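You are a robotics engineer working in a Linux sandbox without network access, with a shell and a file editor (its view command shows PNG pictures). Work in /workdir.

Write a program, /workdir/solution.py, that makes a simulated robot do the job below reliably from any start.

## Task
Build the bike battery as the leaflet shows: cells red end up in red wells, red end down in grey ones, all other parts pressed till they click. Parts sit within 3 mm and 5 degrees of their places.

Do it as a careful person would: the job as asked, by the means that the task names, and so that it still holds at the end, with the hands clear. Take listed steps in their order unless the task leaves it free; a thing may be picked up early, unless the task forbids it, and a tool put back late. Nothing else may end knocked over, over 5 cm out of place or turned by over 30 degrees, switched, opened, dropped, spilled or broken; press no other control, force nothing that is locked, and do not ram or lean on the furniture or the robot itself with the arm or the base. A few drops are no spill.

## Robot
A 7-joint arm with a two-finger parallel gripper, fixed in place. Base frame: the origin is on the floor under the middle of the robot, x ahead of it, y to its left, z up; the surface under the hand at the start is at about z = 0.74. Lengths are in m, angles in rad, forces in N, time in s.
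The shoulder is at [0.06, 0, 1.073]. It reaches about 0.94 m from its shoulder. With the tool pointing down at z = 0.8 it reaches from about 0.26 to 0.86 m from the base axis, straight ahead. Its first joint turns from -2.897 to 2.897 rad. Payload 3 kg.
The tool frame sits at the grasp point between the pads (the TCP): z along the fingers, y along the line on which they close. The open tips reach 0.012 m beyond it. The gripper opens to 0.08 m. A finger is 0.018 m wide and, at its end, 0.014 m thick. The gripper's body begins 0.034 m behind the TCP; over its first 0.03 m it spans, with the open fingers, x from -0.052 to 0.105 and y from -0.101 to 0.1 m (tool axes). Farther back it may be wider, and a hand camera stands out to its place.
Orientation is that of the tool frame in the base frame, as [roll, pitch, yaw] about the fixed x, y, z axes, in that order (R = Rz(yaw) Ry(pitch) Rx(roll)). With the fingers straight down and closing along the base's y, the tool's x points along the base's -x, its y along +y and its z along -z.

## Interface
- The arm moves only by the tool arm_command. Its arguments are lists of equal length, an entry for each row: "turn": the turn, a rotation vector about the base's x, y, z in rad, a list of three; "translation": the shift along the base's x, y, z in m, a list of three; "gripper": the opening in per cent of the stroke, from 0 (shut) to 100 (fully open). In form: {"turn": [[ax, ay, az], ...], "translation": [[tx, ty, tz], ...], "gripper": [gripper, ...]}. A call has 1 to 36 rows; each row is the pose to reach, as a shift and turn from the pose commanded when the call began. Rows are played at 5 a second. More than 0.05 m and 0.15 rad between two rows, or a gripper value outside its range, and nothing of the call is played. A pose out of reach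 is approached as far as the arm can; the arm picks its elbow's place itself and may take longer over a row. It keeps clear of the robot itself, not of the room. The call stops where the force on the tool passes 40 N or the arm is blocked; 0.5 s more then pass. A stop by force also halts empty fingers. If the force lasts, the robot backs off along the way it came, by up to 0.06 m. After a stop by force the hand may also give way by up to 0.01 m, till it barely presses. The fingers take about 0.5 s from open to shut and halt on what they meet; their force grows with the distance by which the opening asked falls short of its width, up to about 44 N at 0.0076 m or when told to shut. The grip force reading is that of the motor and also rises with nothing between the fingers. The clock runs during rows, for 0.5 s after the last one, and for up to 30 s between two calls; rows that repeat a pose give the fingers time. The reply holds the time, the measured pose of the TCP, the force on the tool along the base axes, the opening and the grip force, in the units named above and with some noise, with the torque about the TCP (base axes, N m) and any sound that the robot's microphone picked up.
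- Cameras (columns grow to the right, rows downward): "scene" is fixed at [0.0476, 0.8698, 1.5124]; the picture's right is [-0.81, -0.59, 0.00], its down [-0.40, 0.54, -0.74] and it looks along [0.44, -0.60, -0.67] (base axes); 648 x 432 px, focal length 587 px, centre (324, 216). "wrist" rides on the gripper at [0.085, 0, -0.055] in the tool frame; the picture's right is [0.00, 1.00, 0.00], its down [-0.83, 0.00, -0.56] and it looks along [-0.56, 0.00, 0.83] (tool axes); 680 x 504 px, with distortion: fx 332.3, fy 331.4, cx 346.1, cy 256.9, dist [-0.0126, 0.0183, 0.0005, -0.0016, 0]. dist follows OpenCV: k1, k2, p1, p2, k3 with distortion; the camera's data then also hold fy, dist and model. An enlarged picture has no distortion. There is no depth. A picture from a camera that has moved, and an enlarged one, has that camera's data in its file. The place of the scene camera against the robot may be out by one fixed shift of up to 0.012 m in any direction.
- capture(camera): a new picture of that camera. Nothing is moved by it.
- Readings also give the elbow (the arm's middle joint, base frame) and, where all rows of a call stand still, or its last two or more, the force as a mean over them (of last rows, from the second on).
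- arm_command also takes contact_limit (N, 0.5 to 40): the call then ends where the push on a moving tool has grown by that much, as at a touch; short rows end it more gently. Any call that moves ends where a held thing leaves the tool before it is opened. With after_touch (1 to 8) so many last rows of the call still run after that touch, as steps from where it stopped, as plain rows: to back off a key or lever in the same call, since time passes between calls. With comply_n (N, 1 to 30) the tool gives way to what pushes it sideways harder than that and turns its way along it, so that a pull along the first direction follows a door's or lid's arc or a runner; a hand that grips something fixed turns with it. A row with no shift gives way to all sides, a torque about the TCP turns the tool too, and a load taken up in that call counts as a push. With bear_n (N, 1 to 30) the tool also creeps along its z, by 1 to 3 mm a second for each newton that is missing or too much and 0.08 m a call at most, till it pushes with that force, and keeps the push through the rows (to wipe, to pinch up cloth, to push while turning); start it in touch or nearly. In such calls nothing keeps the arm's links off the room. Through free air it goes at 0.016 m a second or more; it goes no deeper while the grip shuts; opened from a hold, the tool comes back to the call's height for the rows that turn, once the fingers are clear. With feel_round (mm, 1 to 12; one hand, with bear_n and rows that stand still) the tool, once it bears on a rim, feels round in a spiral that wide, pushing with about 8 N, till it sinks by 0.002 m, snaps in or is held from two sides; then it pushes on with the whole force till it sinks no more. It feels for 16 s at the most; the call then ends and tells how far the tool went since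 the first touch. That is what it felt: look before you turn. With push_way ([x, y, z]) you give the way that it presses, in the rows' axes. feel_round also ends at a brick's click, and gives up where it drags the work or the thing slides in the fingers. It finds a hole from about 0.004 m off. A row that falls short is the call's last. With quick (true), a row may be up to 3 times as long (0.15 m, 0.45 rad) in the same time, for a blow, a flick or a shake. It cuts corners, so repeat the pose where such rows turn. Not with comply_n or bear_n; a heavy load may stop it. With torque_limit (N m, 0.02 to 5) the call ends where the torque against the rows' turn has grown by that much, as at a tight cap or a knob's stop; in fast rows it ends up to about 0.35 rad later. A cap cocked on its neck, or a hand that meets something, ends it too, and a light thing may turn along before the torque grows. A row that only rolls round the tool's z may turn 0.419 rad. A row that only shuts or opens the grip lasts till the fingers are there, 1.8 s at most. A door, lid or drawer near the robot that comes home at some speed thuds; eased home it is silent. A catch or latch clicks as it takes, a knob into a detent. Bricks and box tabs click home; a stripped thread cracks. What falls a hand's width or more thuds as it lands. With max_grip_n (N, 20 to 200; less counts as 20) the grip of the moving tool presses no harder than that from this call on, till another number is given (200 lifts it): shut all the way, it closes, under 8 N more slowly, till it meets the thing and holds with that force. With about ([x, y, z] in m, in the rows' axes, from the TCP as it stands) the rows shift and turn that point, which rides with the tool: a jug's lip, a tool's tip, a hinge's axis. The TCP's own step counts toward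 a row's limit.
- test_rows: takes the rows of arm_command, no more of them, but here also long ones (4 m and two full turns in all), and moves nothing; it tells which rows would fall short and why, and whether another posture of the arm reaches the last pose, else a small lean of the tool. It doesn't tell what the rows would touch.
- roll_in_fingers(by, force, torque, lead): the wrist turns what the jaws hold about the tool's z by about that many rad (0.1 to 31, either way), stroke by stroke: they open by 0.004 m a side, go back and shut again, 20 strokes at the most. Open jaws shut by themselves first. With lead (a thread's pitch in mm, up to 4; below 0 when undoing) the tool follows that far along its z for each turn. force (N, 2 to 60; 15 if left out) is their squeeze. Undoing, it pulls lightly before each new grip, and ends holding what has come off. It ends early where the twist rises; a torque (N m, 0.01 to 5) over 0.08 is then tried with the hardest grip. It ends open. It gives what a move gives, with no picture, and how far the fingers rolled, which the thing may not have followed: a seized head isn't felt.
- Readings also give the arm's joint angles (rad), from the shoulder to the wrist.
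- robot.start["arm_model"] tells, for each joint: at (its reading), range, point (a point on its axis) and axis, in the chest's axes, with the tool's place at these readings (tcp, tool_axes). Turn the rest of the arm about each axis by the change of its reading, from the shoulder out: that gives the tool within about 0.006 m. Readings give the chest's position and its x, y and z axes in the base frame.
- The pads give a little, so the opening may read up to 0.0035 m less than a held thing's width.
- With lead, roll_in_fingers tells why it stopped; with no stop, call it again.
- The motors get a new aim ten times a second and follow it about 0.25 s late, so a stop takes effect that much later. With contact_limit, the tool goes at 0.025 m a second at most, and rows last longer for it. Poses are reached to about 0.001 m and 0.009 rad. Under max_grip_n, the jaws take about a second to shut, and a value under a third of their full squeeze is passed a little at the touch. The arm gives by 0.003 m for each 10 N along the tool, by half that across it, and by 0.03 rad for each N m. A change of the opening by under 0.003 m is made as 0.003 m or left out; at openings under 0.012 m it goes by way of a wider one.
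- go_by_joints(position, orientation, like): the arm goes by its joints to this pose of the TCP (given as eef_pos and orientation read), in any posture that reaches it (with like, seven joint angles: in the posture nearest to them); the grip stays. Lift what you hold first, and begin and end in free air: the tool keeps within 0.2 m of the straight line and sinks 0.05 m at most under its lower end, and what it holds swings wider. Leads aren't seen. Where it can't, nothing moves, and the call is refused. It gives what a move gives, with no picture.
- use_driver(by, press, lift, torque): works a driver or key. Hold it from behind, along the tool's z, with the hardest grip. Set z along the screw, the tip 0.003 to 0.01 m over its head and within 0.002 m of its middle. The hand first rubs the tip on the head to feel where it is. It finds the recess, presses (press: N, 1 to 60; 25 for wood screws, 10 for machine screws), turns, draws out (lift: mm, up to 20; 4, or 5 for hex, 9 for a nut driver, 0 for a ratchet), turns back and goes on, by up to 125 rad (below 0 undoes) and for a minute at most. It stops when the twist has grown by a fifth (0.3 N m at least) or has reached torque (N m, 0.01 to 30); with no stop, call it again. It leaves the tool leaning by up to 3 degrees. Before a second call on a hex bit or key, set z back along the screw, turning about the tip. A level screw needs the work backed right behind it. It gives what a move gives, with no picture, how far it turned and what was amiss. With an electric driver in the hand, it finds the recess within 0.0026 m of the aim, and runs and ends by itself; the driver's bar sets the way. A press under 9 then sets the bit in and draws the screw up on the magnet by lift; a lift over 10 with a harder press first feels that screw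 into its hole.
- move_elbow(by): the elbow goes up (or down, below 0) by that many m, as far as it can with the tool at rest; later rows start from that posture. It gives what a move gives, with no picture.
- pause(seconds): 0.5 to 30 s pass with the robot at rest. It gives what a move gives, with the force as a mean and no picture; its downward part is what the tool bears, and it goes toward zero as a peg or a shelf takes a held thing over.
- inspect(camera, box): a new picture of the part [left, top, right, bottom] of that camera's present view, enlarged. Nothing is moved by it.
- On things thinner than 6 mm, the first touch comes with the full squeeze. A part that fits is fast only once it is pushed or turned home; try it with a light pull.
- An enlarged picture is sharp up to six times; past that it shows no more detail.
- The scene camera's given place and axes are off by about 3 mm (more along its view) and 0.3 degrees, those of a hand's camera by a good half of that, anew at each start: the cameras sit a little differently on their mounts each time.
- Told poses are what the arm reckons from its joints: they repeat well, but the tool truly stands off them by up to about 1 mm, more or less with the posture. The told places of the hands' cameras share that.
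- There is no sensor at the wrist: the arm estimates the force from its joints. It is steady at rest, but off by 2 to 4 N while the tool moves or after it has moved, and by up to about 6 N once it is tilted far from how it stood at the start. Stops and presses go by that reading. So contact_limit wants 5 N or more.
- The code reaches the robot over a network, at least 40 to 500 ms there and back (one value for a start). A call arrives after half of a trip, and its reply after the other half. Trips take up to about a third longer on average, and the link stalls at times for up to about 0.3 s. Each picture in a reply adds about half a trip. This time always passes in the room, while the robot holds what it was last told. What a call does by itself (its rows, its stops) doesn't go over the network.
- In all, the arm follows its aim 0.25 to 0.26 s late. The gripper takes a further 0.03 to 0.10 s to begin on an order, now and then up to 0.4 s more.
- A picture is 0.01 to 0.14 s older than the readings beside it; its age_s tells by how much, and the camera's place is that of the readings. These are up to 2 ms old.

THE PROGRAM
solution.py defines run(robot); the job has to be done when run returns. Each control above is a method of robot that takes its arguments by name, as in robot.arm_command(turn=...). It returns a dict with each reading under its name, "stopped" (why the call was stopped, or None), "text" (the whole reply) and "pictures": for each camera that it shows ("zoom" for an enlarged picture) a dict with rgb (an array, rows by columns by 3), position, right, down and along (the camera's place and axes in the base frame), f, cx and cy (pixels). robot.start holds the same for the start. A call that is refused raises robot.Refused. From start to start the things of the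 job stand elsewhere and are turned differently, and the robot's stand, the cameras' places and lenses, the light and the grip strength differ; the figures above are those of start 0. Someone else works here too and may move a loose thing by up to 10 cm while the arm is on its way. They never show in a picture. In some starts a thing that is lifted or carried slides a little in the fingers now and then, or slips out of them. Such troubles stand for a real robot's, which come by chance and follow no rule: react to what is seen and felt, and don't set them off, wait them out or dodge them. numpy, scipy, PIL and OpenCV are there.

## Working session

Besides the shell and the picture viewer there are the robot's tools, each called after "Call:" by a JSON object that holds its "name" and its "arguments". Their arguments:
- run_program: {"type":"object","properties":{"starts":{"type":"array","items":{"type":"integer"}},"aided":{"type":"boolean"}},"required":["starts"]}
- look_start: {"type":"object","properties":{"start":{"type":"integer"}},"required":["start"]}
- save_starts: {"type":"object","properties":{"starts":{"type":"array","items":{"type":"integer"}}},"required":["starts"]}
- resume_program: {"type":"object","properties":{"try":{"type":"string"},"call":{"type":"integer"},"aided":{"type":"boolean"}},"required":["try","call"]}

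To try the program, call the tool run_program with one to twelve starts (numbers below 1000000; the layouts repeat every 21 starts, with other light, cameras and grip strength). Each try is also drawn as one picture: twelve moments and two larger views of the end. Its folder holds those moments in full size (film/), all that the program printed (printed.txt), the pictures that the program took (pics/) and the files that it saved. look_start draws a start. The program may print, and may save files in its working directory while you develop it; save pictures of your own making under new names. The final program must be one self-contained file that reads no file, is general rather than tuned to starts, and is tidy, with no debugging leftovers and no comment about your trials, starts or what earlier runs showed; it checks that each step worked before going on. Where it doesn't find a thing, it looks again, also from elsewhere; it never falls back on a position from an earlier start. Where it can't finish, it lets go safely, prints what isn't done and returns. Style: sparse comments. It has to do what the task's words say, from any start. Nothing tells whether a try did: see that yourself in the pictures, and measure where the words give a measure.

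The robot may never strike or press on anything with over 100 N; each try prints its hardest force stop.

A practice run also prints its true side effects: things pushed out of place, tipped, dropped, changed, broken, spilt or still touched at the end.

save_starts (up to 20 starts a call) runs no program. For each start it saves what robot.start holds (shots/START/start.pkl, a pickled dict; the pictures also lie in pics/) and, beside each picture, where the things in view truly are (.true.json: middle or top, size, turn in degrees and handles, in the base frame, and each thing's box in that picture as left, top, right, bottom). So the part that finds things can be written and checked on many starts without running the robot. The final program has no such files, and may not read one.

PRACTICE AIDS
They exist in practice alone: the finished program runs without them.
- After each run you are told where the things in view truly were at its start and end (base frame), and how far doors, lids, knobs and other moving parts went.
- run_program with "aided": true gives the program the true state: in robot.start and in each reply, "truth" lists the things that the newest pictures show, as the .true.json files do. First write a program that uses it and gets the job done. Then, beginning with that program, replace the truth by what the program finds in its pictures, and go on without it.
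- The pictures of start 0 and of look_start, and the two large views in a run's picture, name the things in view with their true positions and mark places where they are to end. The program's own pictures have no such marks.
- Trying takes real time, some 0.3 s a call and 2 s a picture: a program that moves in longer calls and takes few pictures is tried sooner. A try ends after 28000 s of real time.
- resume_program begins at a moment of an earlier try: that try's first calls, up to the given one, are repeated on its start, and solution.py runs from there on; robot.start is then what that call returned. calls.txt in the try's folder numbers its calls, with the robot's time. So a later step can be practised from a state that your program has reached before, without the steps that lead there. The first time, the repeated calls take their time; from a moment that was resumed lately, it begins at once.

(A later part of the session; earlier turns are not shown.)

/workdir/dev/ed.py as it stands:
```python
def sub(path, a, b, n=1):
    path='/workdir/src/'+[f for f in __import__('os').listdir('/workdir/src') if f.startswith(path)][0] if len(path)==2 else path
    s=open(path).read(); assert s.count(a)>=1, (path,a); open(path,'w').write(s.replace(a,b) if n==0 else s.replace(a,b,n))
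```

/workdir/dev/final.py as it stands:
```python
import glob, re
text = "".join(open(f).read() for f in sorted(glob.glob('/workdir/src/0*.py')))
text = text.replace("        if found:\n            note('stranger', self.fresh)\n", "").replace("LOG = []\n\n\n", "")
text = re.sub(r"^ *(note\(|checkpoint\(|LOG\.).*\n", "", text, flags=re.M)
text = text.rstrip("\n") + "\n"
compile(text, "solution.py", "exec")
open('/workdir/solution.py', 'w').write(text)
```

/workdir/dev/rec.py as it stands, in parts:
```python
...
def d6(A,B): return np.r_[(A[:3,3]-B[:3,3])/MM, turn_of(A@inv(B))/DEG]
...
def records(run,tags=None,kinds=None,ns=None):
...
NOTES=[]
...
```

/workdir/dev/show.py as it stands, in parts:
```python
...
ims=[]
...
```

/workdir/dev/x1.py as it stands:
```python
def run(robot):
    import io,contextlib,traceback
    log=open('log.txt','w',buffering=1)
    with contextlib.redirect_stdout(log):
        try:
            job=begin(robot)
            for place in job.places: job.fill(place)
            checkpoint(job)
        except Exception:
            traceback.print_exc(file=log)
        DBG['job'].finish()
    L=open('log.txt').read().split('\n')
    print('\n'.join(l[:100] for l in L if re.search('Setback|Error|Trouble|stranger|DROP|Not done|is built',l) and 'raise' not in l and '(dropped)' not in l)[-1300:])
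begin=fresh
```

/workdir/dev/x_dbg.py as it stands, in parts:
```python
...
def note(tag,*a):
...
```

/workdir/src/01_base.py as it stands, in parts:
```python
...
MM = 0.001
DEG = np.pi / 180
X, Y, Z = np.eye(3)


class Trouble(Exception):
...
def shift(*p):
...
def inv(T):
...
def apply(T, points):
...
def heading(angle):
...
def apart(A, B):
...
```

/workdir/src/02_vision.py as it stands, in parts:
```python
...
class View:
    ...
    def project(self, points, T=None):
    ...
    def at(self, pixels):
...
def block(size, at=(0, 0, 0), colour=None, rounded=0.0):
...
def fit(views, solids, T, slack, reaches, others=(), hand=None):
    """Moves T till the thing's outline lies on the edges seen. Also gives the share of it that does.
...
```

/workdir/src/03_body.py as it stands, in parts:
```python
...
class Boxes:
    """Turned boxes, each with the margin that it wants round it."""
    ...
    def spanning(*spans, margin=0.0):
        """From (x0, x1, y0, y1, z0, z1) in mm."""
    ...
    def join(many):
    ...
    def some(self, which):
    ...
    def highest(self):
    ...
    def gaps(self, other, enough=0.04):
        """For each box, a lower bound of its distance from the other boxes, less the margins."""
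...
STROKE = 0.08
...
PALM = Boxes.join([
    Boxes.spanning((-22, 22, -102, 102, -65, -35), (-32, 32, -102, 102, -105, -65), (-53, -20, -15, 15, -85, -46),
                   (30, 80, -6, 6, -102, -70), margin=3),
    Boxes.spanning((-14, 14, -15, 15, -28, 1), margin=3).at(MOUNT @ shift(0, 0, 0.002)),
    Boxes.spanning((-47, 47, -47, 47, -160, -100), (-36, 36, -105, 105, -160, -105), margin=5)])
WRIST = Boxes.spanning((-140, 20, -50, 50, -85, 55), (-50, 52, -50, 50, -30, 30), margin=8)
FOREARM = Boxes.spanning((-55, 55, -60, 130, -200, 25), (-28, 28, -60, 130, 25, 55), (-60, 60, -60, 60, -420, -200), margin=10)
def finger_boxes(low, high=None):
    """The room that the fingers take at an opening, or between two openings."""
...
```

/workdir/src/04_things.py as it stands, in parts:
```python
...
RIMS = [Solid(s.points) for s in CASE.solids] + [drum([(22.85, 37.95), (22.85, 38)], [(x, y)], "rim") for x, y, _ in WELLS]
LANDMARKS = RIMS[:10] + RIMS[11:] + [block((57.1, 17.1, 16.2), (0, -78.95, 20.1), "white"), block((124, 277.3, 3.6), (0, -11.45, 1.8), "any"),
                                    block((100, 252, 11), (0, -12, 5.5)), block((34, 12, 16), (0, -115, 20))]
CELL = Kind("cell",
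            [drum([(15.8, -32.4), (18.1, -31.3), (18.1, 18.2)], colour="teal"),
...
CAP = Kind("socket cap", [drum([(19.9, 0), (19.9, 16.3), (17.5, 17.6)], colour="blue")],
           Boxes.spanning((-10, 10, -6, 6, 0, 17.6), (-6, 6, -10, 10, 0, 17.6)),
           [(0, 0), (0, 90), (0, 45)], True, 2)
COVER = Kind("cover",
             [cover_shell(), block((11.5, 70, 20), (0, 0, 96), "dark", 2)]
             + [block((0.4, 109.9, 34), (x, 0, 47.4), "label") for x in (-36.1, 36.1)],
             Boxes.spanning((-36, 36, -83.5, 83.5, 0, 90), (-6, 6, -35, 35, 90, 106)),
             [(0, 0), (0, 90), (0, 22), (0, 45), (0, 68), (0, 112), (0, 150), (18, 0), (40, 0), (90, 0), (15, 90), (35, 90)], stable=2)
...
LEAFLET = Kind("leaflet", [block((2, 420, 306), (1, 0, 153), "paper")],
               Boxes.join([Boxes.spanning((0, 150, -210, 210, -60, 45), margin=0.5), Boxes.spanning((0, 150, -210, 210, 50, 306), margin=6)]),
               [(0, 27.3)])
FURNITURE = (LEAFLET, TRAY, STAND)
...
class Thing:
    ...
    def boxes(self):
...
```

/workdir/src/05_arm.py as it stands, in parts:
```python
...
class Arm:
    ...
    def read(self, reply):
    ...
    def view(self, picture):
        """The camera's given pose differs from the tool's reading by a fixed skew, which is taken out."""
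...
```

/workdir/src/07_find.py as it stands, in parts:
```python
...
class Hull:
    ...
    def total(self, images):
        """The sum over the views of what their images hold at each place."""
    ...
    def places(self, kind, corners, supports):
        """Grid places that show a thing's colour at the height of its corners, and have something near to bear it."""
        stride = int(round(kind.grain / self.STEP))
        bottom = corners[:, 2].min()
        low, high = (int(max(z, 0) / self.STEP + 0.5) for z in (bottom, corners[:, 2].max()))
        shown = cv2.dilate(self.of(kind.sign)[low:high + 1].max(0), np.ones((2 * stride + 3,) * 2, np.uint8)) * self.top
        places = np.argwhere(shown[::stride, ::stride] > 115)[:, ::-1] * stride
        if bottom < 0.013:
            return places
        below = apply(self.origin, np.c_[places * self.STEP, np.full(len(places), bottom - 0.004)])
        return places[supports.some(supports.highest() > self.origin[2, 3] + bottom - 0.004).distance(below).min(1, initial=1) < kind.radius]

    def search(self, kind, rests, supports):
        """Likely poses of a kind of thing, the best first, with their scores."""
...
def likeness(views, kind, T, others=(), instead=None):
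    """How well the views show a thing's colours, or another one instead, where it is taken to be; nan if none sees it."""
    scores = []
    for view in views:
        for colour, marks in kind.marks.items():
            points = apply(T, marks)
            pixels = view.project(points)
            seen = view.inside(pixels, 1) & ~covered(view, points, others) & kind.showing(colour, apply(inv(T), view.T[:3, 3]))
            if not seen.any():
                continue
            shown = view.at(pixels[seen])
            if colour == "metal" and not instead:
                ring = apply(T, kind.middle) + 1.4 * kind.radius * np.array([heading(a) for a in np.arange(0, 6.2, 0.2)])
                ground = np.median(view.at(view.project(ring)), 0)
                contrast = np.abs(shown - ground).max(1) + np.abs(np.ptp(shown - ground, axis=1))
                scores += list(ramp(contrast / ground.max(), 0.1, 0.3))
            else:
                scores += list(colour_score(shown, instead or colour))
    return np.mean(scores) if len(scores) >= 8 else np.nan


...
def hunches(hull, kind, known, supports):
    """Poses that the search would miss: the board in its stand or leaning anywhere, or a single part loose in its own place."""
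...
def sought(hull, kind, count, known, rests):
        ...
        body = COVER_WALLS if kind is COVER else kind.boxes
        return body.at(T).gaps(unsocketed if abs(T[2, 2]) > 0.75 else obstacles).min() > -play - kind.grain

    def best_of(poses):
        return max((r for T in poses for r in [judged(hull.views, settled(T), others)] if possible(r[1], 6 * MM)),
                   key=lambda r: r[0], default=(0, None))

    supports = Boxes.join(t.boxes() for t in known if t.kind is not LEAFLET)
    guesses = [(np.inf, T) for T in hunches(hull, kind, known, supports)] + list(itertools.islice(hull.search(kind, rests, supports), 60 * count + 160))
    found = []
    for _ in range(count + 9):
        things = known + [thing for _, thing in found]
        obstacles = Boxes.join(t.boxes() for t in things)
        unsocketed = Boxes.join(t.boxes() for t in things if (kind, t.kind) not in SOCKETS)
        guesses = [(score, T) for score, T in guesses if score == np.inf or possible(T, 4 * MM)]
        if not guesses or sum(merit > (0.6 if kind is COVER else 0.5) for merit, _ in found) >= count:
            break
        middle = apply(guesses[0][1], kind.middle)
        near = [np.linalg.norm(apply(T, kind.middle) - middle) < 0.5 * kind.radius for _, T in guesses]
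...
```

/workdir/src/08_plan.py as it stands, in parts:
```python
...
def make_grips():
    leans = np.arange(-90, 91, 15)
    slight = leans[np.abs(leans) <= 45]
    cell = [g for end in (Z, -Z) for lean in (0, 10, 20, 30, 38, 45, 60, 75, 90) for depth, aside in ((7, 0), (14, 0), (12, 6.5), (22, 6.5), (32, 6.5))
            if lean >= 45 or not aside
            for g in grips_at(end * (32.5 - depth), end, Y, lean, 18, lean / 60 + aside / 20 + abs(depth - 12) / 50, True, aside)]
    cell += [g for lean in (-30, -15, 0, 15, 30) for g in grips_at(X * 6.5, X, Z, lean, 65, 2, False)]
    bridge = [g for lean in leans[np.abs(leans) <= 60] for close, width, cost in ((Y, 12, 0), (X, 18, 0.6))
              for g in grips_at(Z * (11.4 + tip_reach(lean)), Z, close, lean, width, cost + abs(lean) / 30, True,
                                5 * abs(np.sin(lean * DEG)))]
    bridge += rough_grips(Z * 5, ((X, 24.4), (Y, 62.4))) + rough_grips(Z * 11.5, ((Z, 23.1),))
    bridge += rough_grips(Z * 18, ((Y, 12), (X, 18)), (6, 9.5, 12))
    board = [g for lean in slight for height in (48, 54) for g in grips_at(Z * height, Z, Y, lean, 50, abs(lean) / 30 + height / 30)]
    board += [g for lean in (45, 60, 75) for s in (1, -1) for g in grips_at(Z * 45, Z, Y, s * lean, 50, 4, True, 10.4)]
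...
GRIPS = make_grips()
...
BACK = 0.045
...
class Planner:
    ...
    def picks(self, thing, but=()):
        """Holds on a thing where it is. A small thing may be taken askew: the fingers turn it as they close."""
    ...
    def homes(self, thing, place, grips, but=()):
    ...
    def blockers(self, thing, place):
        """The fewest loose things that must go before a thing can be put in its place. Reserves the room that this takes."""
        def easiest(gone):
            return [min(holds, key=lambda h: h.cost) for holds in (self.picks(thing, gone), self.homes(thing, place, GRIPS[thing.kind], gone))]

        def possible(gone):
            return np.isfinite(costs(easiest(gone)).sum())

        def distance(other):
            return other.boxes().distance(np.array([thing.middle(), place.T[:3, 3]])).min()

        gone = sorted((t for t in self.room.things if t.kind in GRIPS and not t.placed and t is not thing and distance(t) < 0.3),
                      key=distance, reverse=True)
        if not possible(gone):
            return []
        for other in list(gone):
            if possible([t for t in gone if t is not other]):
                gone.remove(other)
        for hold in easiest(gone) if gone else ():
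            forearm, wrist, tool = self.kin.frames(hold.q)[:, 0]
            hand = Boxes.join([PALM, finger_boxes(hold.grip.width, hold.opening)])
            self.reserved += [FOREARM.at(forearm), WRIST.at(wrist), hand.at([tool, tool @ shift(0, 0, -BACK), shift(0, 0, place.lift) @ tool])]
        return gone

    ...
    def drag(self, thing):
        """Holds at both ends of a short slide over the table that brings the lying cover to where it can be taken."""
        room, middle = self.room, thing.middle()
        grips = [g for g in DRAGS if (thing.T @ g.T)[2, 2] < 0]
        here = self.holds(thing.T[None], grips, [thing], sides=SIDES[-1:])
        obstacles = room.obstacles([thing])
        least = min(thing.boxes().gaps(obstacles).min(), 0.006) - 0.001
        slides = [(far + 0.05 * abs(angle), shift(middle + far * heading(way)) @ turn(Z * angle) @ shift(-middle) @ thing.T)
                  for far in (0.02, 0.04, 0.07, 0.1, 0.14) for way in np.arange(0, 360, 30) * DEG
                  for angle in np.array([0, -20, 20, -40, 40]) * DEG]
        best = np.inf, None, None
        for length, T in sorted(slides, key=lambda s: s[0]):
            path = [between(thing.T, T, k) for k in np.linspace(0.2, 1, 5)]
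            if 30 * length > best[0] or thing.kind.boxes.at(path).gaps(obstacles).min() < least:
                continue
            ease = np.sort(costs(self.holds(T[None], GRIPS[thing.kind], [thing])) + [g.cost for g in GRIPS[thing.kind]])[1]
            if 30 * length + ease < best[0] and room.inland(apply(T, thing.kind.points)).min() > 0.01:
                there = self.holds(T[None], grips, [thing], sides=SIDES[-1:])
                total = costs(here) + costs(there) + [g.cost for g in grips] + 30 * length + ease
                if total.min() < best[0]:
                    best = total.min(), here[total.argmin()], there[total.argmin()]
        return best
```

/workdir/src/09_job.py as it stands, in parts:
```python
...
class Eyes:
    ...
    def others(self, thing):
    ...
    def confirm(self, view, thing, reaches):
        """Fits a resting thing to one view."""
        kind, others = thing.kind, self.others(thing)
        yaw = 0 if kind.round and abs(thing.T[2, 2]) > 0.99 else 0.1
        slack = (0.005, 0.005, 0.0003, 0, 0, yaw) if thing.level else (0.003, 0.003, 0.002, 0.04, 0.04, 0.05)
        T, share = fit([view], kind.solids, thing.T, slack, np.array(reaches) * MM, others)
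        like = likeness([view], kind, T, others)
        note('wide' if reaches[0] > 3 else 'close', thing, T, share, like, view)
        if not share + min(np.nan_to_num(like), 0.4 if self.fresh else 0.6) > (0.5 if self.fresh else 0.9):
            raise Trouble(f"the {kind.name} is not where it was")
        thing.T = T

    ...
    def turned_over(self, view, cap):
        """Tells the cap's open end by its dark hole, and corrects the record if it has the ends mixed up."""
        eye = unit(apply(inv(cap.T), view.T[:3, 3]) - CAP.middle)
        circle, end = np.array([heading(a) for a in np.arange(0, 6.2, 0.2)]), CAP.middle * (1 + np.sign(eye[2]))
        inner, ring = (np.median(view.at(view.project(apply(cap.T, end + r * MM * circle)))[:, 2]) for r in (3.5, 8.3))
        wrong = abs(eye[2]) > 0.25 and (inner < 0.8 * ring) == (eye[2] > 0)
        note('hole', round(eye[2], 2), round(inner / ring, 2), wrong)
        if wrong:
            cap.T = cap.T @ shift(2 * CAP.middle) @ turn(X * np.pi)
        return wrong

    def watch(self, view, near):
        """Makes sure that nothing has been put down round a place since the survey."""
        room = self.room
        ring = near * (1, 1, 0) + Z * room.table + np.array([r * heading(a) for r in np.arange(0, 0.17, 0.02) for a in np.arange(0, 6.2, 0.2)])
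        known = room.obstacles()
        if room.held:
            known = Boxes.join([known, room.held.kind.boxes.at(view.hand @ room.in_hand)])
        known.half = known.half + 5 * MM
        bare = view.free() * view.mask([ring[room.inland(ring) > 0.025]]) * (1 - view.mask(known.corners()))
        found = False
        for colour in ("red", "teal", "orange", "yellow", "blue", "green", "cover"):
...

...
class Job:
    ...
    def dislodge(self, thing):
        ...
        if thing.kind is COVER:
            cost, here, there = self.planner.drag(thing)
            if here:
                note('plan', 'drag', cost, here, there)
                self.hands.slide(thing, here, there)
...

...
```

```bash
cd /workdir && python - <<'E'
exec(open('dev/ed.py').read())
sub('09','''            cost, here, there = self.planner.drag(thing)
            if here:
                note('plan', 'drag', cost, here, there)''','''            here, there = self.planner.drag(thing)
            if here:
                note('plan', 'drag', 0, here, there)''')
sub('08','''                    best = total.min(), here[total.argmin()], there[total.argmin()]
        return best
''','''                    best = total.min(), here[total.argmin()], there[total.argmin()]
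        return best[1:]
''')
sub('04','''LANDMARKS = RIMS[:10] + RIMS[11:] + [block((57.1, 17.1, 16.2), (0, -78.95, 20.1), "white"), block((124, 277.3, 3.6), (0, -11.45, 1.8), "any"),
                                    block((100, 252, 11), (0, -12, 5.5)), block((34, 12, 16), (0, -115, 20))]''',
'''LANDMARKS = RIMS[:10] + RIMS[11:] + [block((57.1, 17.1, 16.2), (0, -78.95, 20.1), "white"),
                                     block((124, 277.3, 3.6), (0, -11.45, 1.8), "any"),
                                     block((100, 252, 11), (0, -12, 5.5)), block((34, 12, 16), (0, -115, 20))]''')
sub('04','''               Boxes.join([Boxes.spanning((0, 150, -210, 210, -60, 45), margin=0.5), Boxes.spanning((0, 150, -210, 210, 50, 306), margin=6)]),''',
'''               Boxes.join([Boxes.spanning((0, 150, -210, 210, -60, 45), margin=0.5),
                           Boxes.spanning((0, 150, -210, 210, 50, 306), margin=6)]),''')
sub('07','''        return places[supports.some(supports.highest() > self.origin[2, 3] + bottom - 0.004).distance(below).min(1, initial=1) < kind.radius]''',
'''        high_enough = supports.some(supports.highest() > self.origin[2, 3] + bottom - 0.004)
        return places[high_enough.distance(below).min(1, initial=1) < kind.radius]''')
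sub('07','''    guesses = [(np.inf, T) for T in hunches(hull, kind, known, supports)] + list(itertools.islice(hull.search(kind, rests, supports), 60 * count + 160))
''','''    guesses = [(np.inf, T) for T in hunches(hull, kind, known, supports)]
    guesses += itertools.islice(hull.search(kind, rests, supports), 60 * count + 160)
''')
sub('08','''    cell = [g for end in (Z, -Z) for lean in (0, 10, 20, 30, 38, 45, 60, 75, 90) for depth, aside in ((7, 0), (14, 0), (12, 6.5), (22, 6.5), (32, 6.5))
            if lean >= 45 or not aside
''','''    cell = [g for end in (Z, -Z) for lean in (0, 10, 20, 30, 38, 45, 60, 75, 90)
            for depth, aside in ((7, 0), (14, 0), (12, 6.5), (22, 6.5), (32, 6.5)) if lean >= 45 or not aside
''')
sub('08','''            return [min(holds, key=lambda h: h.cost) for holds in (self.picks(thing, gone), self.homes(thing, place, GRIPS[thing.kind], gone))]''',
'''            ends = self.picks(thing, gone), self.homes(thing, place, GRIPS[thing.kind], gone)
            return [min(holds, key=lambda h: h.cost) for holds in ends]''')
sub('08','''            self.reserved += [FOREARM.at(forearm), WRIST.at(wrist), hand.at([tool, tool @ shift(0, 0, -BACK), shift(0, 0, place.lift) @ tool])]''',
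'''            way = [tool, tool @ shift(0, 0, -BACK), shift(0, 0, place.lift) @ tool]
            self.reserved += [FOREARM.at(forearm), WRIST.at(wrist), hand.at(way)]''')
sub('09','''        ring = near * (1, 1, 0) + Z * room.table + np.array([r * heading(a) for r in np.arange(0, 0.17, 0.02) for a in np.arange(0, 6.2, 0.2)])
''','''        ring = near * (1, 1, 0) + Z * room.table + np.vstack([r * CIRCLE for r in np.arange(0, 0.17, 0.02)])
''')
sub('09','''        circle, end = np.array([heading(a) for a in np.arange(0, 6.2, 0.2)]), CAP.middle * (1 + np.sign(eye[2]))
        inner, ring = (np.median(view.at(view.project(apply(cap.T, end + r * MM * circle)))[:, 2]) for r in (3.5, 8.3))''',
'''        end = CAP.middle * (1 + np.sign(eye[2]))
        inner, ring = (np.median(view.at(view.project(apply(cap.T, end + r * MM * CIRCLE)))[:, 2]) for r in (3.5, 8.3))''')
sub('07','''1.4 * kind.radius * np.array([heading(a) for a in np.arange(0, 6.2, 0.2)])''','''1.4 * kind.radius * CIRCLE''')
sub('01','''X, Y, Z = np.eye(3)
''','''X, Y, Z = np.eye(3)
CIRCLE = np.array([(np.cos(a), np.sin(a), 0) for a in np.arange(31) * 0.2])
''')
E
grep -n "drag(" dev/*.py | head; sed -i 's/cost, here, there = \(.*\)drag(/cost=0; here, there = \1drag(/' dev/p6.py dev/p1.py; python dev/final.py && python dev/unused.py; printf "ODDS={CELL:0.2,BRIDGE:0.3,BOARD:0.0,FUSE:0.0,CAP:0.0,COVER:0.5}\nSEED=7\n" > /tmp/odds.py; ./build.sh dev/x_dbg.py dev/x1.py dev/x5.py /tmp/odds.py
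```

```text
dev/p1.py:30:                    m=P.drag(u); line+='DRAG'
unused def run
```

Call:
{"name": "run_program", "arguments": {"starts": [29,30,31,32,33,34]}}

```text
start 29: the program ran to its end; ended at 1666 s after 810 calls; force stops 0; side effects: none; picture: runs/031_start29/film.png
truly, at the start (base frame, m): battery cell middle [0.052, 0.754, 0.772], turned -114.0 degrees; battery cell middle [0.131, 0.844, 0.772], turned -82.0 degrees; battery cell middle [0.175, 0.71, 0.776], turned 29.0 degrees; battery cell middle [0.209, 0.744, 0.776], turned 66.0 degrees; battery cell middle [0.115, 0.632, 0.772], turned -101.0 degrees; battery cell middle [0.243, 0.71, 0.776], turned 140.0 degrees; battery cell middle [0.243, 0.642, 0.776], turned 177.0 degrees; battery cell middle [0.277, 0.676, 0.776], turned -146.0 degrees; battery cell middle [0.278, 0.492, 0.749], turned 139.0 degrees; battery cell middle [0.311, 0.642, 0.776], turned -72.0 degrees; cell bridge middle [0.279, 0.436, 0.751], turned 107.0 degrees; cell bridge middle [0.617, 0.26, 0.751], turned -121.0 degrees; cell bridge middle [0.55, 0.193, 0.751], turned -163.0 degrees; cell bridge middle [0.579, 0.337, 0.751], turned 99.0 degrees; cell bridge middle [0.695, 0.23, 0.751], turned 149.0 degrees; control board middle [0.647, 0.404, 0.776], turned -40.0 degrees
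truly, at the end (base frame, m): plug-in fuse middle [0.505, 0.401, 0.772], turned -45.0 degrees; socket cap middle [0.359, 0.547, 0.763], turned -152.0 degrees; battery hood middle [0.432, 0.474, 0.808], turned 135.0 degrees; battery base middle [0.432, 0.474, 0.762], turned -45.0 degrees; parts holder middle [0.673, 0.379, 0.751], turned -38.0 degrees; cell holder middle [0.226, 0.693, 0.752], turned -45.0 degrees; leaflet middle [0.76, 0.647, 0.873], turned -56.0 degrees
DROP cell [-86.  46. 138.]
DROP found cell [-69.  43.  16.] tilt 77 level False 0.71
DROP found bridge [-153.   74.   12.] tilt 0 level True 0.87
DROP cell [  77. -332.  163.]
DROP found cell [ 193. -355.    9.] tilt 90 level True 0.85
Setback: the arm did not reach a pose.
DROP bridge [   7. -105.  138.]
DROP found bridge [   8. -138.   31.] tilt 31 level False 0.74
DROP bridge [  0. -26. 122.]
DROP found bridge [-83.  -7.  12.] tilt 105 level False 0.29
Setback: the fingers did not get to the bridge.
Setback: the fingers did not get to the bridge.
DROP cover [ 109. -273.  204.]
DROP found cover [ 156. -163.   48.] tilt 76 level False 0.61
The battery is built.

start 30: the program ran to its end; ended at 1270 s after 729 calls; force stops 0; side effects: none; picture: runs/031_start30/film.png
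truly, at the start (base frame, m): battery cell middle [0.045, 0.524, 0.772], turned 30.0 degrees; battery cell middle [0.194, 0.76, 0.772], turned 146.0 degrees; battery cell middle [0.093, 0.63, 0.776], turned 30.0 degrees; battery cell middle [0.126, 0.665, 0.776], turned 67.0 degrees; battery cell middle [0.127, 0.597, 0.776], turned 104.0 degrees; battery cell middle [0.161, 0.632, 0.776], turned 141.0 degrees; battery cell middle [0.162, 0.564, 0.776], turned 178.0 degrees; battery cell middle [0.195, 0.599, 0.776], turned -145.0 degrees; battery cell middle [0.236, 0.409, 0.772], turned 73.0 degrees; battery cell middle [0.23, 0.565, 0.776], turned -71.0 degrees; cell bridge middle [0.571, 0.018, 0.751], turned 127.0 degrees; cell bridge middle [0.335, 0.265, 0.751], turned -109.0 degrees; cell bridge middle [0.547, 0.448, 0.751], turned 137.0 degrees; cell bridge middle [0.573, 0.144, 0.751], turned -24.0 degrees; cell bridge middle [0.669, 0.264, 0.751], turned 178.0 degrees; control board middle [0.587, 0.402, 0.776], turned -44.0 degrees
truly, at the end (base frame, m): plug-in fuse middle [0.434, 0.331, 0.772], turned -46.0 degrees; battery hood middle [0.36, 0.404, 0.808], turned 135.0 degrees; battery base middle [0.36, 0.404, 0.762], turned -45.0 degrees; parts holder middle [0.612, 0.377, 0.751], turned -45.0 degrees; cell holder middle [0.144, 0.615, 0.752], turned -44.0 degrees; leaflet middle [0.651, 0.62, 0.873], turned -38.0 degrees
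  [66] stranger False
Setback: something has been moved.
DROP found cover [148. 176.  36.] tilt 90 level True 0.83
DROP cell [ -7. 198. 165.]
DROP found cell [ 57. 262.  25.] tilt 124 level False 0.53
DROP cell [ 25.  21. 174.]
DROP found cell [113.  67.   9.] tilt 90 level True 0.83
DROP cover [ 58.  34. 229.]
DROP found cover [149. -64.  36.] tilt 90 level True 0.82
The battery is built.

start 31: the program ran to its end; ended at 883 s after 597 calls; force stops 0; side effects: none; picture: runs/031_start31/film.png
truly, at the start (base frame, m): battery cell middle [-0.005, 0.626, 0.772], turned -168.0 degrees; battery cell middle [0.156, 0.835, 0.772], turned -151.0 degrees; battery cell middle [0.072, 0.699, 0.776], turned 28.0 degrees; battery cell middle [0.107, 0.732, 0.776], turned 65.0 degrees; battery cell middle [0.106, 0.664, 0.776], turned 102.0 degrees; battery cell middle [0.14, 0.697, 0.776], turned 139.0 degrees; battery cell middle [0.139, 0.63, 0.776], turned 176.0 degrees; battery cell middle [0.174, 0.663, 0.776], turned -147.0 degrees; battery cell middle [0.233, 0.409, 0.772], turned 130.0 degrees; battery cell middle [0.207, 0.628, 0.776], turned -73.0 degrees; cell bridge middle [0.716, 0.284, 0.751], turned 179.0 degrees; cell bridge middle [0.422, 0.599, 0.751], turned -12.0 degrees; cell bridge middle [0.461, 0.212, 0.751], turned -173.0 degrees; cell bridge middle [0.686, 0.199, 0.751], turned 49.0 degrees; cell bridge middle [0.366, 0.299, 0.751], turned 110.0 degrees; control board middle [0.556, 0.525, 0.776], turned -42.0 degrees
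truly, at the end (base frame, m): plug-in fuse middle [0.433, 0.401, 0.773], turned -44.0 degrees; socket cap middle [0.287, 0.547, 0.763], turned -161.0 degrees; battery hood middle [0.36, 0.474, 0.808], turned 135.0 degrees; battery base middle [0.36, 0.474, 0.762], turned -45.0 degrees; parts holder middle [0.578, 0.505, 0.751], turned -42.0 degrees; cell holder middle [0.123, 0.681, 0.752], turned -46.0 degrees; leaflet middle [0.59, 0.771, 0.873], turned -57.0 degrees
DROP cell [ 31. 185. 175.]
DROP found cell [ 20. 245.  56.] tilt 179 level False 0.43
Setback: the socket cap is not where it was.
DROP found socket cap [-152. -377.    9.] tilt 0 level True 0.96
The battery is built.

start 32: the program ran to its end; ended at 1571 s after 852 calls; force stops 0; side effects: none; picture: runs/031_start32/film.png
truly, at the start (base frame, m): battery cell middle [0.505, 0.689, 0.772], turned 124.0 degrees; battery cell middle [0.706, 0.612, 0.772], turned -77.0 degrees; battery cell middle [0.576, 0.578, 0.776], turned -16.0 degrees; battery cell middle [0.624, 0.578, 0.776], turned 21.0 degrees; battery cell middle [0.526, 0.481, 0.772], turned -35.0 degrees; battery cell middle [0.624, 0.53, 0.776], turned 95.0 degrees; battery cell middle [0.576, 0.482, 0.776], turned 132.0 degrees; battery cell middle [0.781, 0.46, 0.772], turned -172.0 degrees; battery cell middle [0.49, 0.378, 0.772], turned 147.0 degrees; battery cell middle [0.624, 0.434, 0.776], turned -117.0 degrees; cell bridge middle [0.686, -0.121, 0.751], turned 98.0 degrees; cell bridge middle [0.48, 0.248, 0.751], turned 133.0 degrees; cell bridge middle [0.713, 0.141, 0.751], turned 0.0 degrees; cell bridge middle [0.592, -0.045, 0.751], turned -164.0 degrees; cell bridge middle [0.826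, -0.119, 0.751], turned -135.0 degrees; control board middle [0.727, 0.043, 0.776], turned -82.0 degrees
truly, at the end (base frame, m): plug-in fuse middle [0.59, 0.126, 0.772], turned -89.0 degrees; battery hood middle [0.59, 0.229, 0.808], turned -90.0 degrees; battery base middle [0.59, 0.229, 0.762], turned -90.0 degrees; parts holder middle [0.732, 0.014, 0.751], turned -82.0 degrees; cell holder middle [0.6, 0.53, 0.752], turned -90.0 degrees; leaflet middle [0.961, 0.313, 0.873], turned -89.0 degrees
DROP cell [-66.  76. 141.]
DROP found cell [-53. 162.   9.] tilt 90 level True 0.76
DROP cell [161. 119. 193.]
DROP found cell [156.  79.  81.] tilt 91 level False 0.70
DROP bridge [  21. -153.  138.]
DROP found bridge [  18. -201.   12.] tilt 103 level False 0.64
Setback: the arm was stopped on its way (stopped in row 8: the held thing left the tool; the command
DROP found bridge [  16. -258.   12.] tilt 0 level True 0.92
DROP cover [187.  10. 202.]
DROP found cover [124.  47.  36.] tilt 90 level True 0.81
Setback: the fingers did not get to the cover.
DROP found cover [120.  22.  36.] tilt 90 level True 0.82
The battery is built.

start 33: the program ran to its end; ended at 1208 s after 728 calls; force stops 0; side effects: none; picture: runs/031_start33/film.png
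truly, at the start (base frame, m): battery cell middle [0.454, 0.485, 0.772], turned 81.0 degrees; battery cell middle [0.662, 0.484, 0.772], turned -68.0 degrees; battery cell middle [0.528, 0.376, 0.776], turned -13.0 degrees; battery cell middle [0.576, 0.379, 0.776], turned 24.0 degrees; battery cell middle [0.431, 0.234, 0.772], turned -139.0 degrees; battery cell middle [0.579, 0.331, 0.776], turned 98.0 degrees; battery cell middle [0.533, 0.28, 0.776], turned 135.0 degrees; battery cell middle [0.581, 0.283, 0.776], turned 172.0 degrees; battery cell middle [0.401, 0.086, 0.772], turned 73.0 degrees; battery cell middle [0.584, 0.235, 0.776], turned -114.0 degrees; cell bridge middle [0.441, -0.276, 0.751], turned 74.0 degrees; cell bridge middle [0.699, 0.083, 0.751], turned -46.0 degrees; cell bridge middle [0.416, 0.012, 0.751], turned -131.0 degrees; cell bridge middle [0.653, -0.3, 0.751], turned -101.0 degrees; cell bridge middle [0.439, -0.38, 0.751], turned 134.0 degrees; control board middle [0.632, -0.151, 0.776], turned -80.0 degrees
truly, at the end (base frame, m): socket cap middle [0.539, 0.133, 0.763], turned 170.0 degrees; battery hood middle [0.539, 0.03, 0.808], turned -90.0 degrees; battery base middle [0.539, 0.03, 0.762], turned -90.0 degrees; parts holder middle [0.637, -0.18, 0.751], turned -80.0 degrees; cell holder middle [0.555, 0.329, 0.752], turned -87.0 degrees; leaflet middle [0.903, -0.025, 0.873], turned -90.0 degrees
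DROP cell [ 22.  91. 169.]
DROP found cell [ 24. 146.  28.] tilt 78 level False 0.66
DROP cell [ 49. 102. 175.]
DROP found cell [141. 130.   9.] tilt 90 level True 0.91
DROP bridge [121.  21. 142.]
DROP found bridge [146.  20.  12.] tilt 0 level True 0.96
Setback: the bridge is not where it was.
DROP found bridge [117.  96.  12.] tilt 0 level True 0.96
DROP cover [219. 264. 190.]
DROP found cover [207. 178.  36.] tilt 90 level True 0.86
The battery is built.

start 34: the program ran to its end; ended at 1419 s after 735 calls; force stops 0; side effects: none; picture: runs/031_start34/film.png
truly, at the start (base frame, m): battery cell middle [0.669, -0.483, 0.772], turned -15.0 degrees; battery cell middle [0.474, -0.758, 0.772], turned 146.0 degrees; battery cell middle [0.528, -0.526, 0.776], turned -106.0 degrees; battery cell middle [0.528, -0.574, 0.776], turned -69.0 degrees; battery cell middle [0.385, -0.455, 0.772], turned -110.0 degrees; battery cell middle [0.48, -0.574, 0.776], turned 5.0 degrees; battery cell middle [0.432, -0.526, 0.776], turned 42.0 degrees; battery cell middle [0.432, -0.574, 0.776], turned 79.0 degrees; battery cell middle [0.209, -0.397, 0.772], turned -169.0 degrees; battery cell middle [0.384, -0.574, 0.776], turned 153.0 degrees; cell bridge middle [-0.249, -0.586, 0.751], turned 73.0 degrees; cell bridge middle [0.13, -0.667, 0.751], turned -50.0 degrees; cell bridge middle [-0.011, -0.46, 0.751], turned 87.0 degrees; cell bridge middle [-0.194, -0.528, 0.751], turned 79.0 degrees; cell bridge middle [-0.278, -0.42, 0.751], turned -166.0 degrees; control board middle [-0.017, -0.653, 0.776], turned -178.0 degrees
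truly, at the end (base frame, m): plug-in fuse middle [0.077, -0.54, 0.772], turned -180.0 degrees; battery hood middle [0.18, -0.54, 0.808], turned 0.0 degrees; battery base middle [0.18, -0.54, 0.762], turned 180.0 degrees; parts holder middle [-0.047, -0.654, 0.751], turned -178.0 degrees; cell holder middle [0.48, -0.55, 0.752], turned -180.0 degrees; leaflet middle [0.11, -0.902, 0.873], turned -178.0 degrees
DROP cell [163. 154. 175.]
DROP found cell [174. 149.  82.] tilt 91 level False 0.69
  [172] stranger False
Setback: something has been moved.
  [195] stranger True
DROP cell [  2. 135. 175.]
DROP found cell [ 21. 139.  16.] tilt 104 level False 0.67
DROP bridge [ 71. -58. 140.]
DROP found bridge [ 95. -59.  12.] tilt 0 level True 0.94
DROP bridge [-18. -89. 139.]
DROP found bridge [ -54. -110.   21.] tilt 19 level False 0.65
DROP cover [138. 104. 228.]
DROP found cover [202. 166.  53.] tilt 0 level True 0.82
The battery is built.
```

```bash
cd /workdir && export OMP_NUM_THREADS=1; grep -B9 -A6 "did not reach a pose" runs/031_start29/log.txt | cut -c1-260 | sed 's/stops so far[^|]*N//'; echo; grep -B5 "did not get to" runs/031_start29/log.txt runs/031_start32/log.txt -h | cut -c1-170; python dev/w1.py 031.34:172
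```

```text
    [223] go_by_joints {} at [-24.04  55.13 142.99] F [-1.8  1.  -0.7] w 17.2 | 
    [224] go_by_joints {} at [-24.18  54.99 136.59] F [-1.1  0.4 -0.3] w 17.2 | 
  [225] hand moved [-0.02  0.03 -0.37  0.01  0.13 -0.01] share 0.99 like 0.98
  [226] case [ 0.55  0.23  0.27  0.    0.   -0.  ] share 0.57
    [229] arm_command {'contact_limit': 7} at [-23.33  54.43  66.89] F [0.  0.6 0.7] w 17.2 | stopped in row 12: touch row's line, as far along as the tool got
  [229] touch [ 0.71  0.14  0.19  0.27  0.06 -0.38] [0.  0.6 0.7]
  [232] audit [-0.12  0.1   0.58 -0.07  0.34 -0.  ] share 0.82 right 0.95 wrong 0.64
[232] t=459 PLAN a cell, red end down 1.2 w18 t0o8>t0o3 home=True from [ 34.68 192.03  36.5 ]
    [233] arm_command {} at [-36.27  74.73 186.89] F [-1.3 -1.2 -1.1] w 34.2 | out of reach, approached as far as the arm can: row 4 (row 4: the arm would meet the robot's body; short by 0.036 m and 0.035 rad)
Setback: the arm did not reach a pose.
    [236] arm_command {} at [-36.34  74.65 186.79] F [-1.6 -1.1 -1.1] w 34.2 | stops so far: 1 stopped in row 1: the arm was blocked (arm near the robot's body); the commanded pose is now the measured one
    [237] arm_command {} at [-119.03  400.02  360.09] F [ 0.8 -2.4 -0.9] w 80.0 | stops so far: 1
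    [239] arm_command {} at [-118.34  140.3   360.09] F [0.  0.6 0.3] w 80.0 | stops so far: 1
    [241] arm_command {} at [-118.44 -140.42  360.09] F [-1.2 -0.7 -1.7] w 80.0 | stops so far: 1
    [243] arm_command {} at [-118.67 -399.93  360.19] F [-2.  -1.3  0.4] w 80.0 | stops so far: 1
    [245] arm_command {} at [  50.49 -350.63  338.19] F [-1.6 -1.1 -0.2] w 80.0 | stops so far: 1

  [554] close bridge moved [-0.56 -0.02 -0.11  0.43 -0.23  0.19] share 1.00 like 0.99
    [555] arm_command {} at [-100.22   -7.42   47.89] F [-0.2 -0.8  1.6] w 28.0 | stops so far: 1
    [556] arm_command {'contact_limit': 9} at [-95.27  -7.14  33.59] F [ 0.6 -1.8  3. ] w 28.0 | stops so far: 1 stopped in row 6: touch row's line, as far along as the t
  [556] down [-2.   -1.53 12.42 -0.01 -0.11 -0.33]
    [557] arm_command {} at [-105.73   -8.69   63.39] F [ 0.  -0.5  1.3] w 28.0 | stops so far: 1
Setback: the fingers did not get to the bridge.
--
  [583] close bridge moved [ 0.35  0.2   0.12  0.52 -0.11  0.09] share 1.00 like 0.99
    [584] arm_command {} at [-99.58  -7.91  48.19] F [-1.1 -0.7  1.1] w 27.7 | stops so far: 1
    [585] arm_command {'contact_limit': 9} at [-94.84  -8.27  33.89] F [ 0.6 -0.5  2.5] w 27.7 | stops so far: 1 stopped in row 5: touch row's line, as far along as the t
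  [585] down [-1.23 -2.18 12.63  0.21  0.15 -0.12]
    [586] arm_command {} at [-105.03   -7.42   64.09] F [ 0.1 -1.1  1.1] w 27.7 | stops so far: 1
Setback: the fingers did not get to the bridge.
--
[764] t=1379 PLAN the cover 5.9 w70 t15o5>t75o5 home=False from [68.97 20.55 36.17]
  [766] wide cover moved [-0.21 -0.55  0.02  0.   -0.   -0.22] share 0.45 like 0.94
  [768] close cover moved [-1.36 -0.18 -0.28  0.    0.   -0.23] share 0.47 like 0.96
    [770] arm_command {'contact_limit': 9} at [175.34   3.89  54.05] F [ 0.8 -1.9  1.8] w 79.9 | stopped in row 5: touch row's line, as far along as the tool got
  [770] down [ 6.11 -0.99 17.83  0.24 -0.49 -0.39]
Setback: the fingers did not get to the cover.
red 12 0
teal 12 0
orange 12 0
yellow 12 0
blue 12 0
green 12 0
cover 29 505
```

```bash
cd /workdir && export OMP_NUM_THREADS=1; grep -E "PLAN a bridge" runs/031_start29/log.txt | cut -c1-120; cat > /tmp/g.py <<'E'
exec(open('/workdir/dev/rec.py').read())
for run,n,k in (('031_start29',554,0.012),('031_start32',768,0.019)):
  for o in records(run,['close'],None,[n]):
    hand=o.view.hand@shift(0,0,BACK-k-0.001)
    print('tool',apply(inv(o.eyes.case),hand[:3,3])/MM, (inv(o.eyes.case)@hand)[:3,:3].T.ravel())
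    for t in o.room.things:
        g=PALM.at(hand).gaps(t.boxes()); f=finger_boxes(o.view.width).at(hand).gaps(t.boxes())
        if min(g.min(),f.min())<0.012: print(t.kind.name,t.placed,g/MM,f/MM)
E
python /tmp/g.py; python dev/show.py 3 031.29:552,554 031.32:766,768 031.34:172
```

```text
[370] t=696 PLAN a bridge 0.0 w12 t0o8>t0o8 home=True from [   8.32 -213.57    0.  ]
[401] t=747 PLAN a bridge 0.7 w18 t31o8>t0o8 home=True from [   8.42 -132.47   21.08]
[429] t=821 PLAN a bridge 0.0 w12 t0o8>t0o8 home=True from [-153.14   73.67    0.  ]
[459] t=870 PLAN a bridge 0.0 w12 t0o8>t0o8 home=True from [ -20.01 -294.66    0.  ]
[492] t=944 PLAN a bridge 0.0 w12 t0o8>t0o8 home=True from [-114.29 -294.93    0.  ]
[519] t=981 PLAN a bridge 0.0 w12 t0o8>t0o8 home=True from [  14.3 -370.3    0. ]
[550] t=1028 PLAN a bridge 9.1 w12 t15o8>t58o8 home=False from [-71.66  -6.41  14.69]
[575] t=1096 PLAN a bridge 9.1 w12 t15o8>t58o8 home=False from [-71.94  -6.56  14.58]
[604] t=1172 PLAN a bridge 9.3 w12 t37o8>t35o8 home=False from [-71.97  -6.46  14.46]
[627] t=1300 PLAN a bridge 0.0 w12 t0o8>t0o8 home=True from [ -14.2  -243.16    0.1 ]
tool [-96.06  -7.98  33.67] [-0.97 -0.06 -0.25 -0.06  1.   -0.01  0.25  0.01 -0.97]
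bridge False [40. 40. 40. 40. 40. 40. 40.] [ 0.66  2.83 20.34 28.36  0.53  2.66 20.16 28.16]
tool [176.48   4.76  55.79] [ 0.96 -0.13 -0.25 -0.14 -0.99 -0.   -0.25  0.04 -0.97]
cover False [20.65 40.   31.67 40.   40.   40.   40.  ] [ 4.65  4.67 10.09 10.68  4.27  4.27 10.38 10.99]
```

View /workdir/v/a.png

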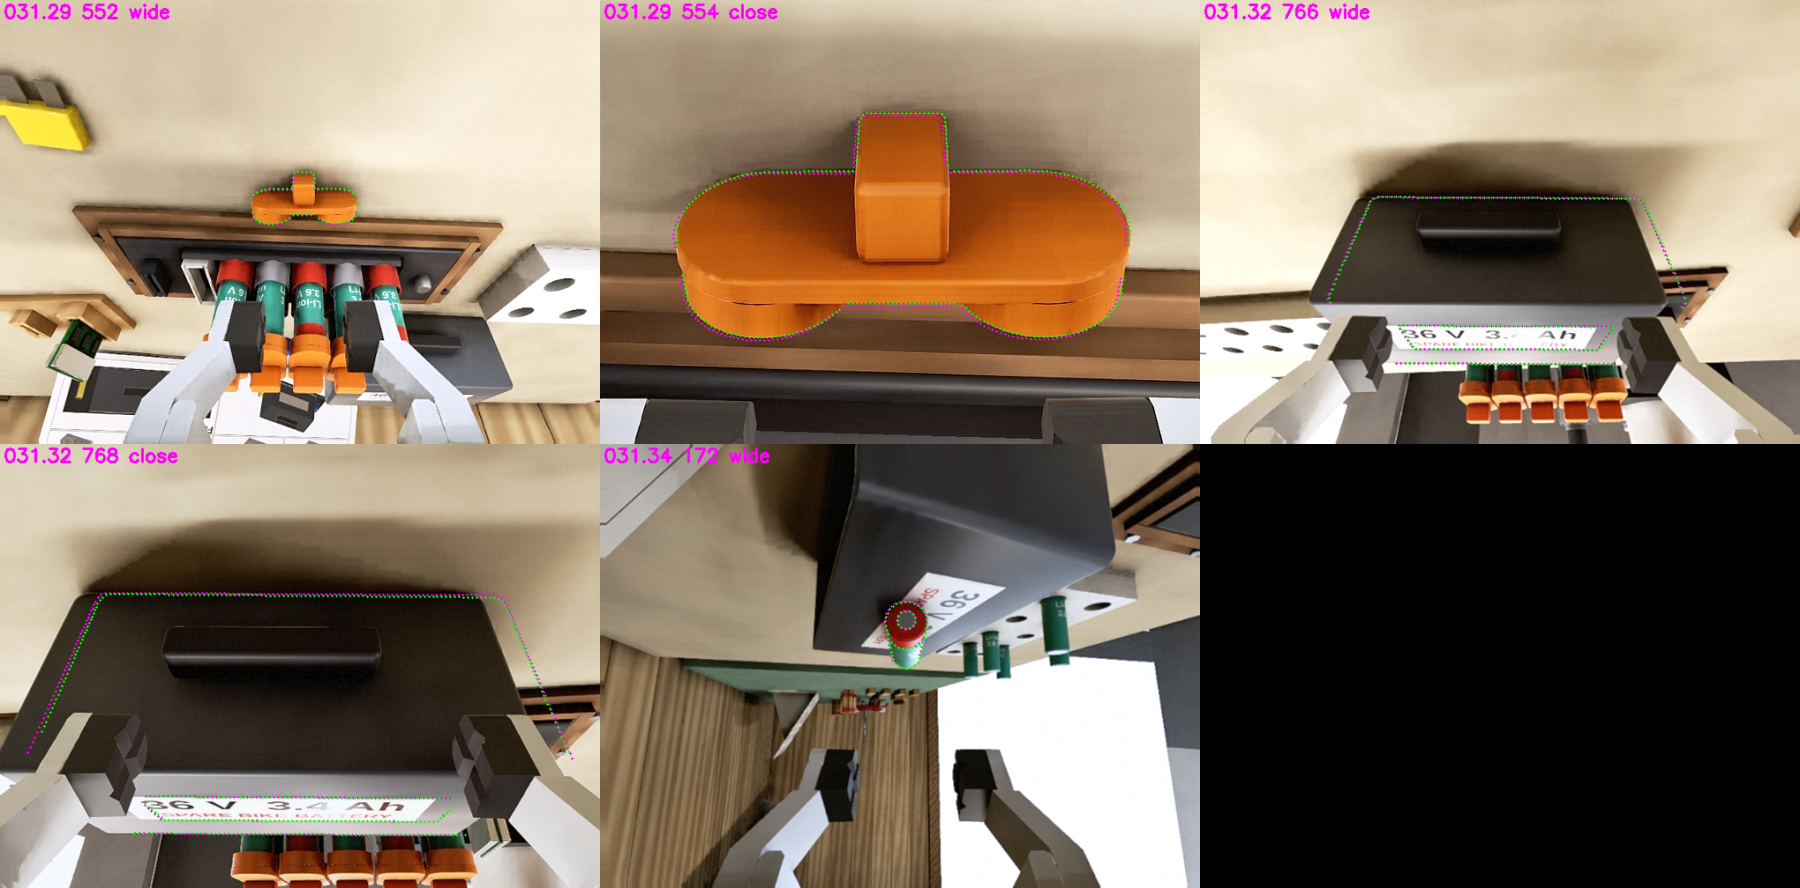

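```bash
cd /workdir && export OMP_NUM_THREADS=1; cat > /tmp/g2.py <<'E'
exec(open('/workdir/dev/rec.py').read())
import collections
for kind,G in GRIPS.items():
    if kind is COVER: continue
    C=collections.Counter()
    for g in G:
        gap=finger_boxes(min(g.width+0.006,STROKE),min(g.width+0.016,STROKE)).at([g.T@shift(0,0,-k) for k in np.arange(0,0.04,0.004)]).gaps(kind.boxes).min()/MM
        C[(round(g.width/MM),g.fits,'<0' if gap<0 else '<1.5' if gap<1.5 else 'ok')]+=1
    print(kind.name,sorted(C.items()))
E
python /tmp/g2.py; python - <<'E'
exec(open('dev/ed.py').read())
sub('09','''        T, share = fit([view], kind.solids, thing.T, slack, np.array(reaches) * MM, others)
        like =''','''        starts = [thing.T] + [shift(0.01 * way) @ thing.T for way in CIRCLE[::4] if kind is COVER]
        T, share = max((fit([view], kind.solids, start, slack, np.array(reaches) * MM, others) for start in starts),
                       key=lambda found: found[1] - 15 * apart(found[0], thing.T)[0])
        like =''')
E
cat > /tmp/g3.py <<'E'
exec(open('/workdir/dev/rec.py').read())
n=0
for d in sorted(glob.glob('/workdir/runs/02[2789]*')+glob.glob('/workdir/runs/031*')):
    for o in records(d.split('/')[-1],['wide','close'],['cover']):
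        T0=o.thing.T; reaches=(6,4,3,2) if o.tag=='wide' else (3,2,1.2,.8); n+=1
        slack = (0.005, 0.005, 0.0003, 0, 0, .1) if o.thing.level else (0.003, 0.003, 0.002, 0.04, 0.04, 0.05)
        T1,s1=fit([o.view],COVER.solids,T0,slack,np.array(reaches)*MM,o.eyes.others(o.thing))
        NOTES.clear()
        try: o.eyes.confirm(o.view,o.thing,reaches); r='ok'
        except Trouble: r='TROUBLE'
        T,s=NOTES[-1][2:4]
        if apart(T,T1)[0]>1*MM: print(o.run,o.n,o.tag,d6(T,T1),f'{s1:.2f}>{s:.2f}',r)
print(n)
E
python /tmp/g3.py
```

```text
cell [((18, True, 'ok'), 120), ((65, False, 'ok'), 10)]
bridge [((12, False, '<0'), 74), ((12, False, '<1.5'), 6), ((12, False, 'ok'), 16), ((12, True, '<1.5'), 18), ((18, False, '<0'), 74), ((18, False, '<1.5'), 6), ((18, False, 'ok'), 16), ((18, True, '<1.5'), 18), ((23, False, 'ok'), 128), ((24, False, 'ok'), 128), ((62, False, 'ok'), 128)]
control board [((10, False, 'ok'), 80), ((10, True, 'ok'), 14), ((50, False, 'ok'), 128), ((50, True, 'ok'), 40), ((56, False, 'ok'), 128)]
fuse [((9, False, 'ok'), 128), ((29, False, 'ok'), 128), ((29, True, 'ok'), 82), ((34, False, 'ok'), 128)]
socket cap [((18, False, 'ok'), 128), ((20, False, 'ok'), 128), ((20, True, 'ok'), 28)]
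022_start18 548 close [-5.19 -9.68  1.1   0.    0.   -0.03] 0.67>0.84 ok
027_start29 501 wide [ 1.07 -0.63  0.11 -0.    0.   -0.07] 0.64>0.70 ok
028_start40 545 wide [ 1.63 -4.96 -0.08  0.    0.    0.03] 0.52>0.93 ok
029_start47 462 wide [-2.19  9.41  0.02 -0.    0.    1.35] 0.25>0.44 TROUBLE
031_start32 755 wide [ 4.86  8.65 -0.13 -0.    0.    2.46] 0.28>0.96 ok
031_start32 757 wide [ 1.45 10.21  0.03 -0.    0.   -0.06] 0.43>0.62 ok
031_start32 759 close [ 1.65 11.65 -0.02  0.    0.   -0.04] 0.45>0.72 ok
031_start32 766 wide [ 1.81  8.96  0.2   0.   -0.   -0.06] 0.45>0.65 ok
031_start32 768 close [2.63 9.05 0.31 0.   0.   0.07] 0.47>0.63 ok
031_start32 802 wide [ 0.83  8.58 -0.09 -0.   -0.   -0.13] 0.64>0.94 ok
245
```

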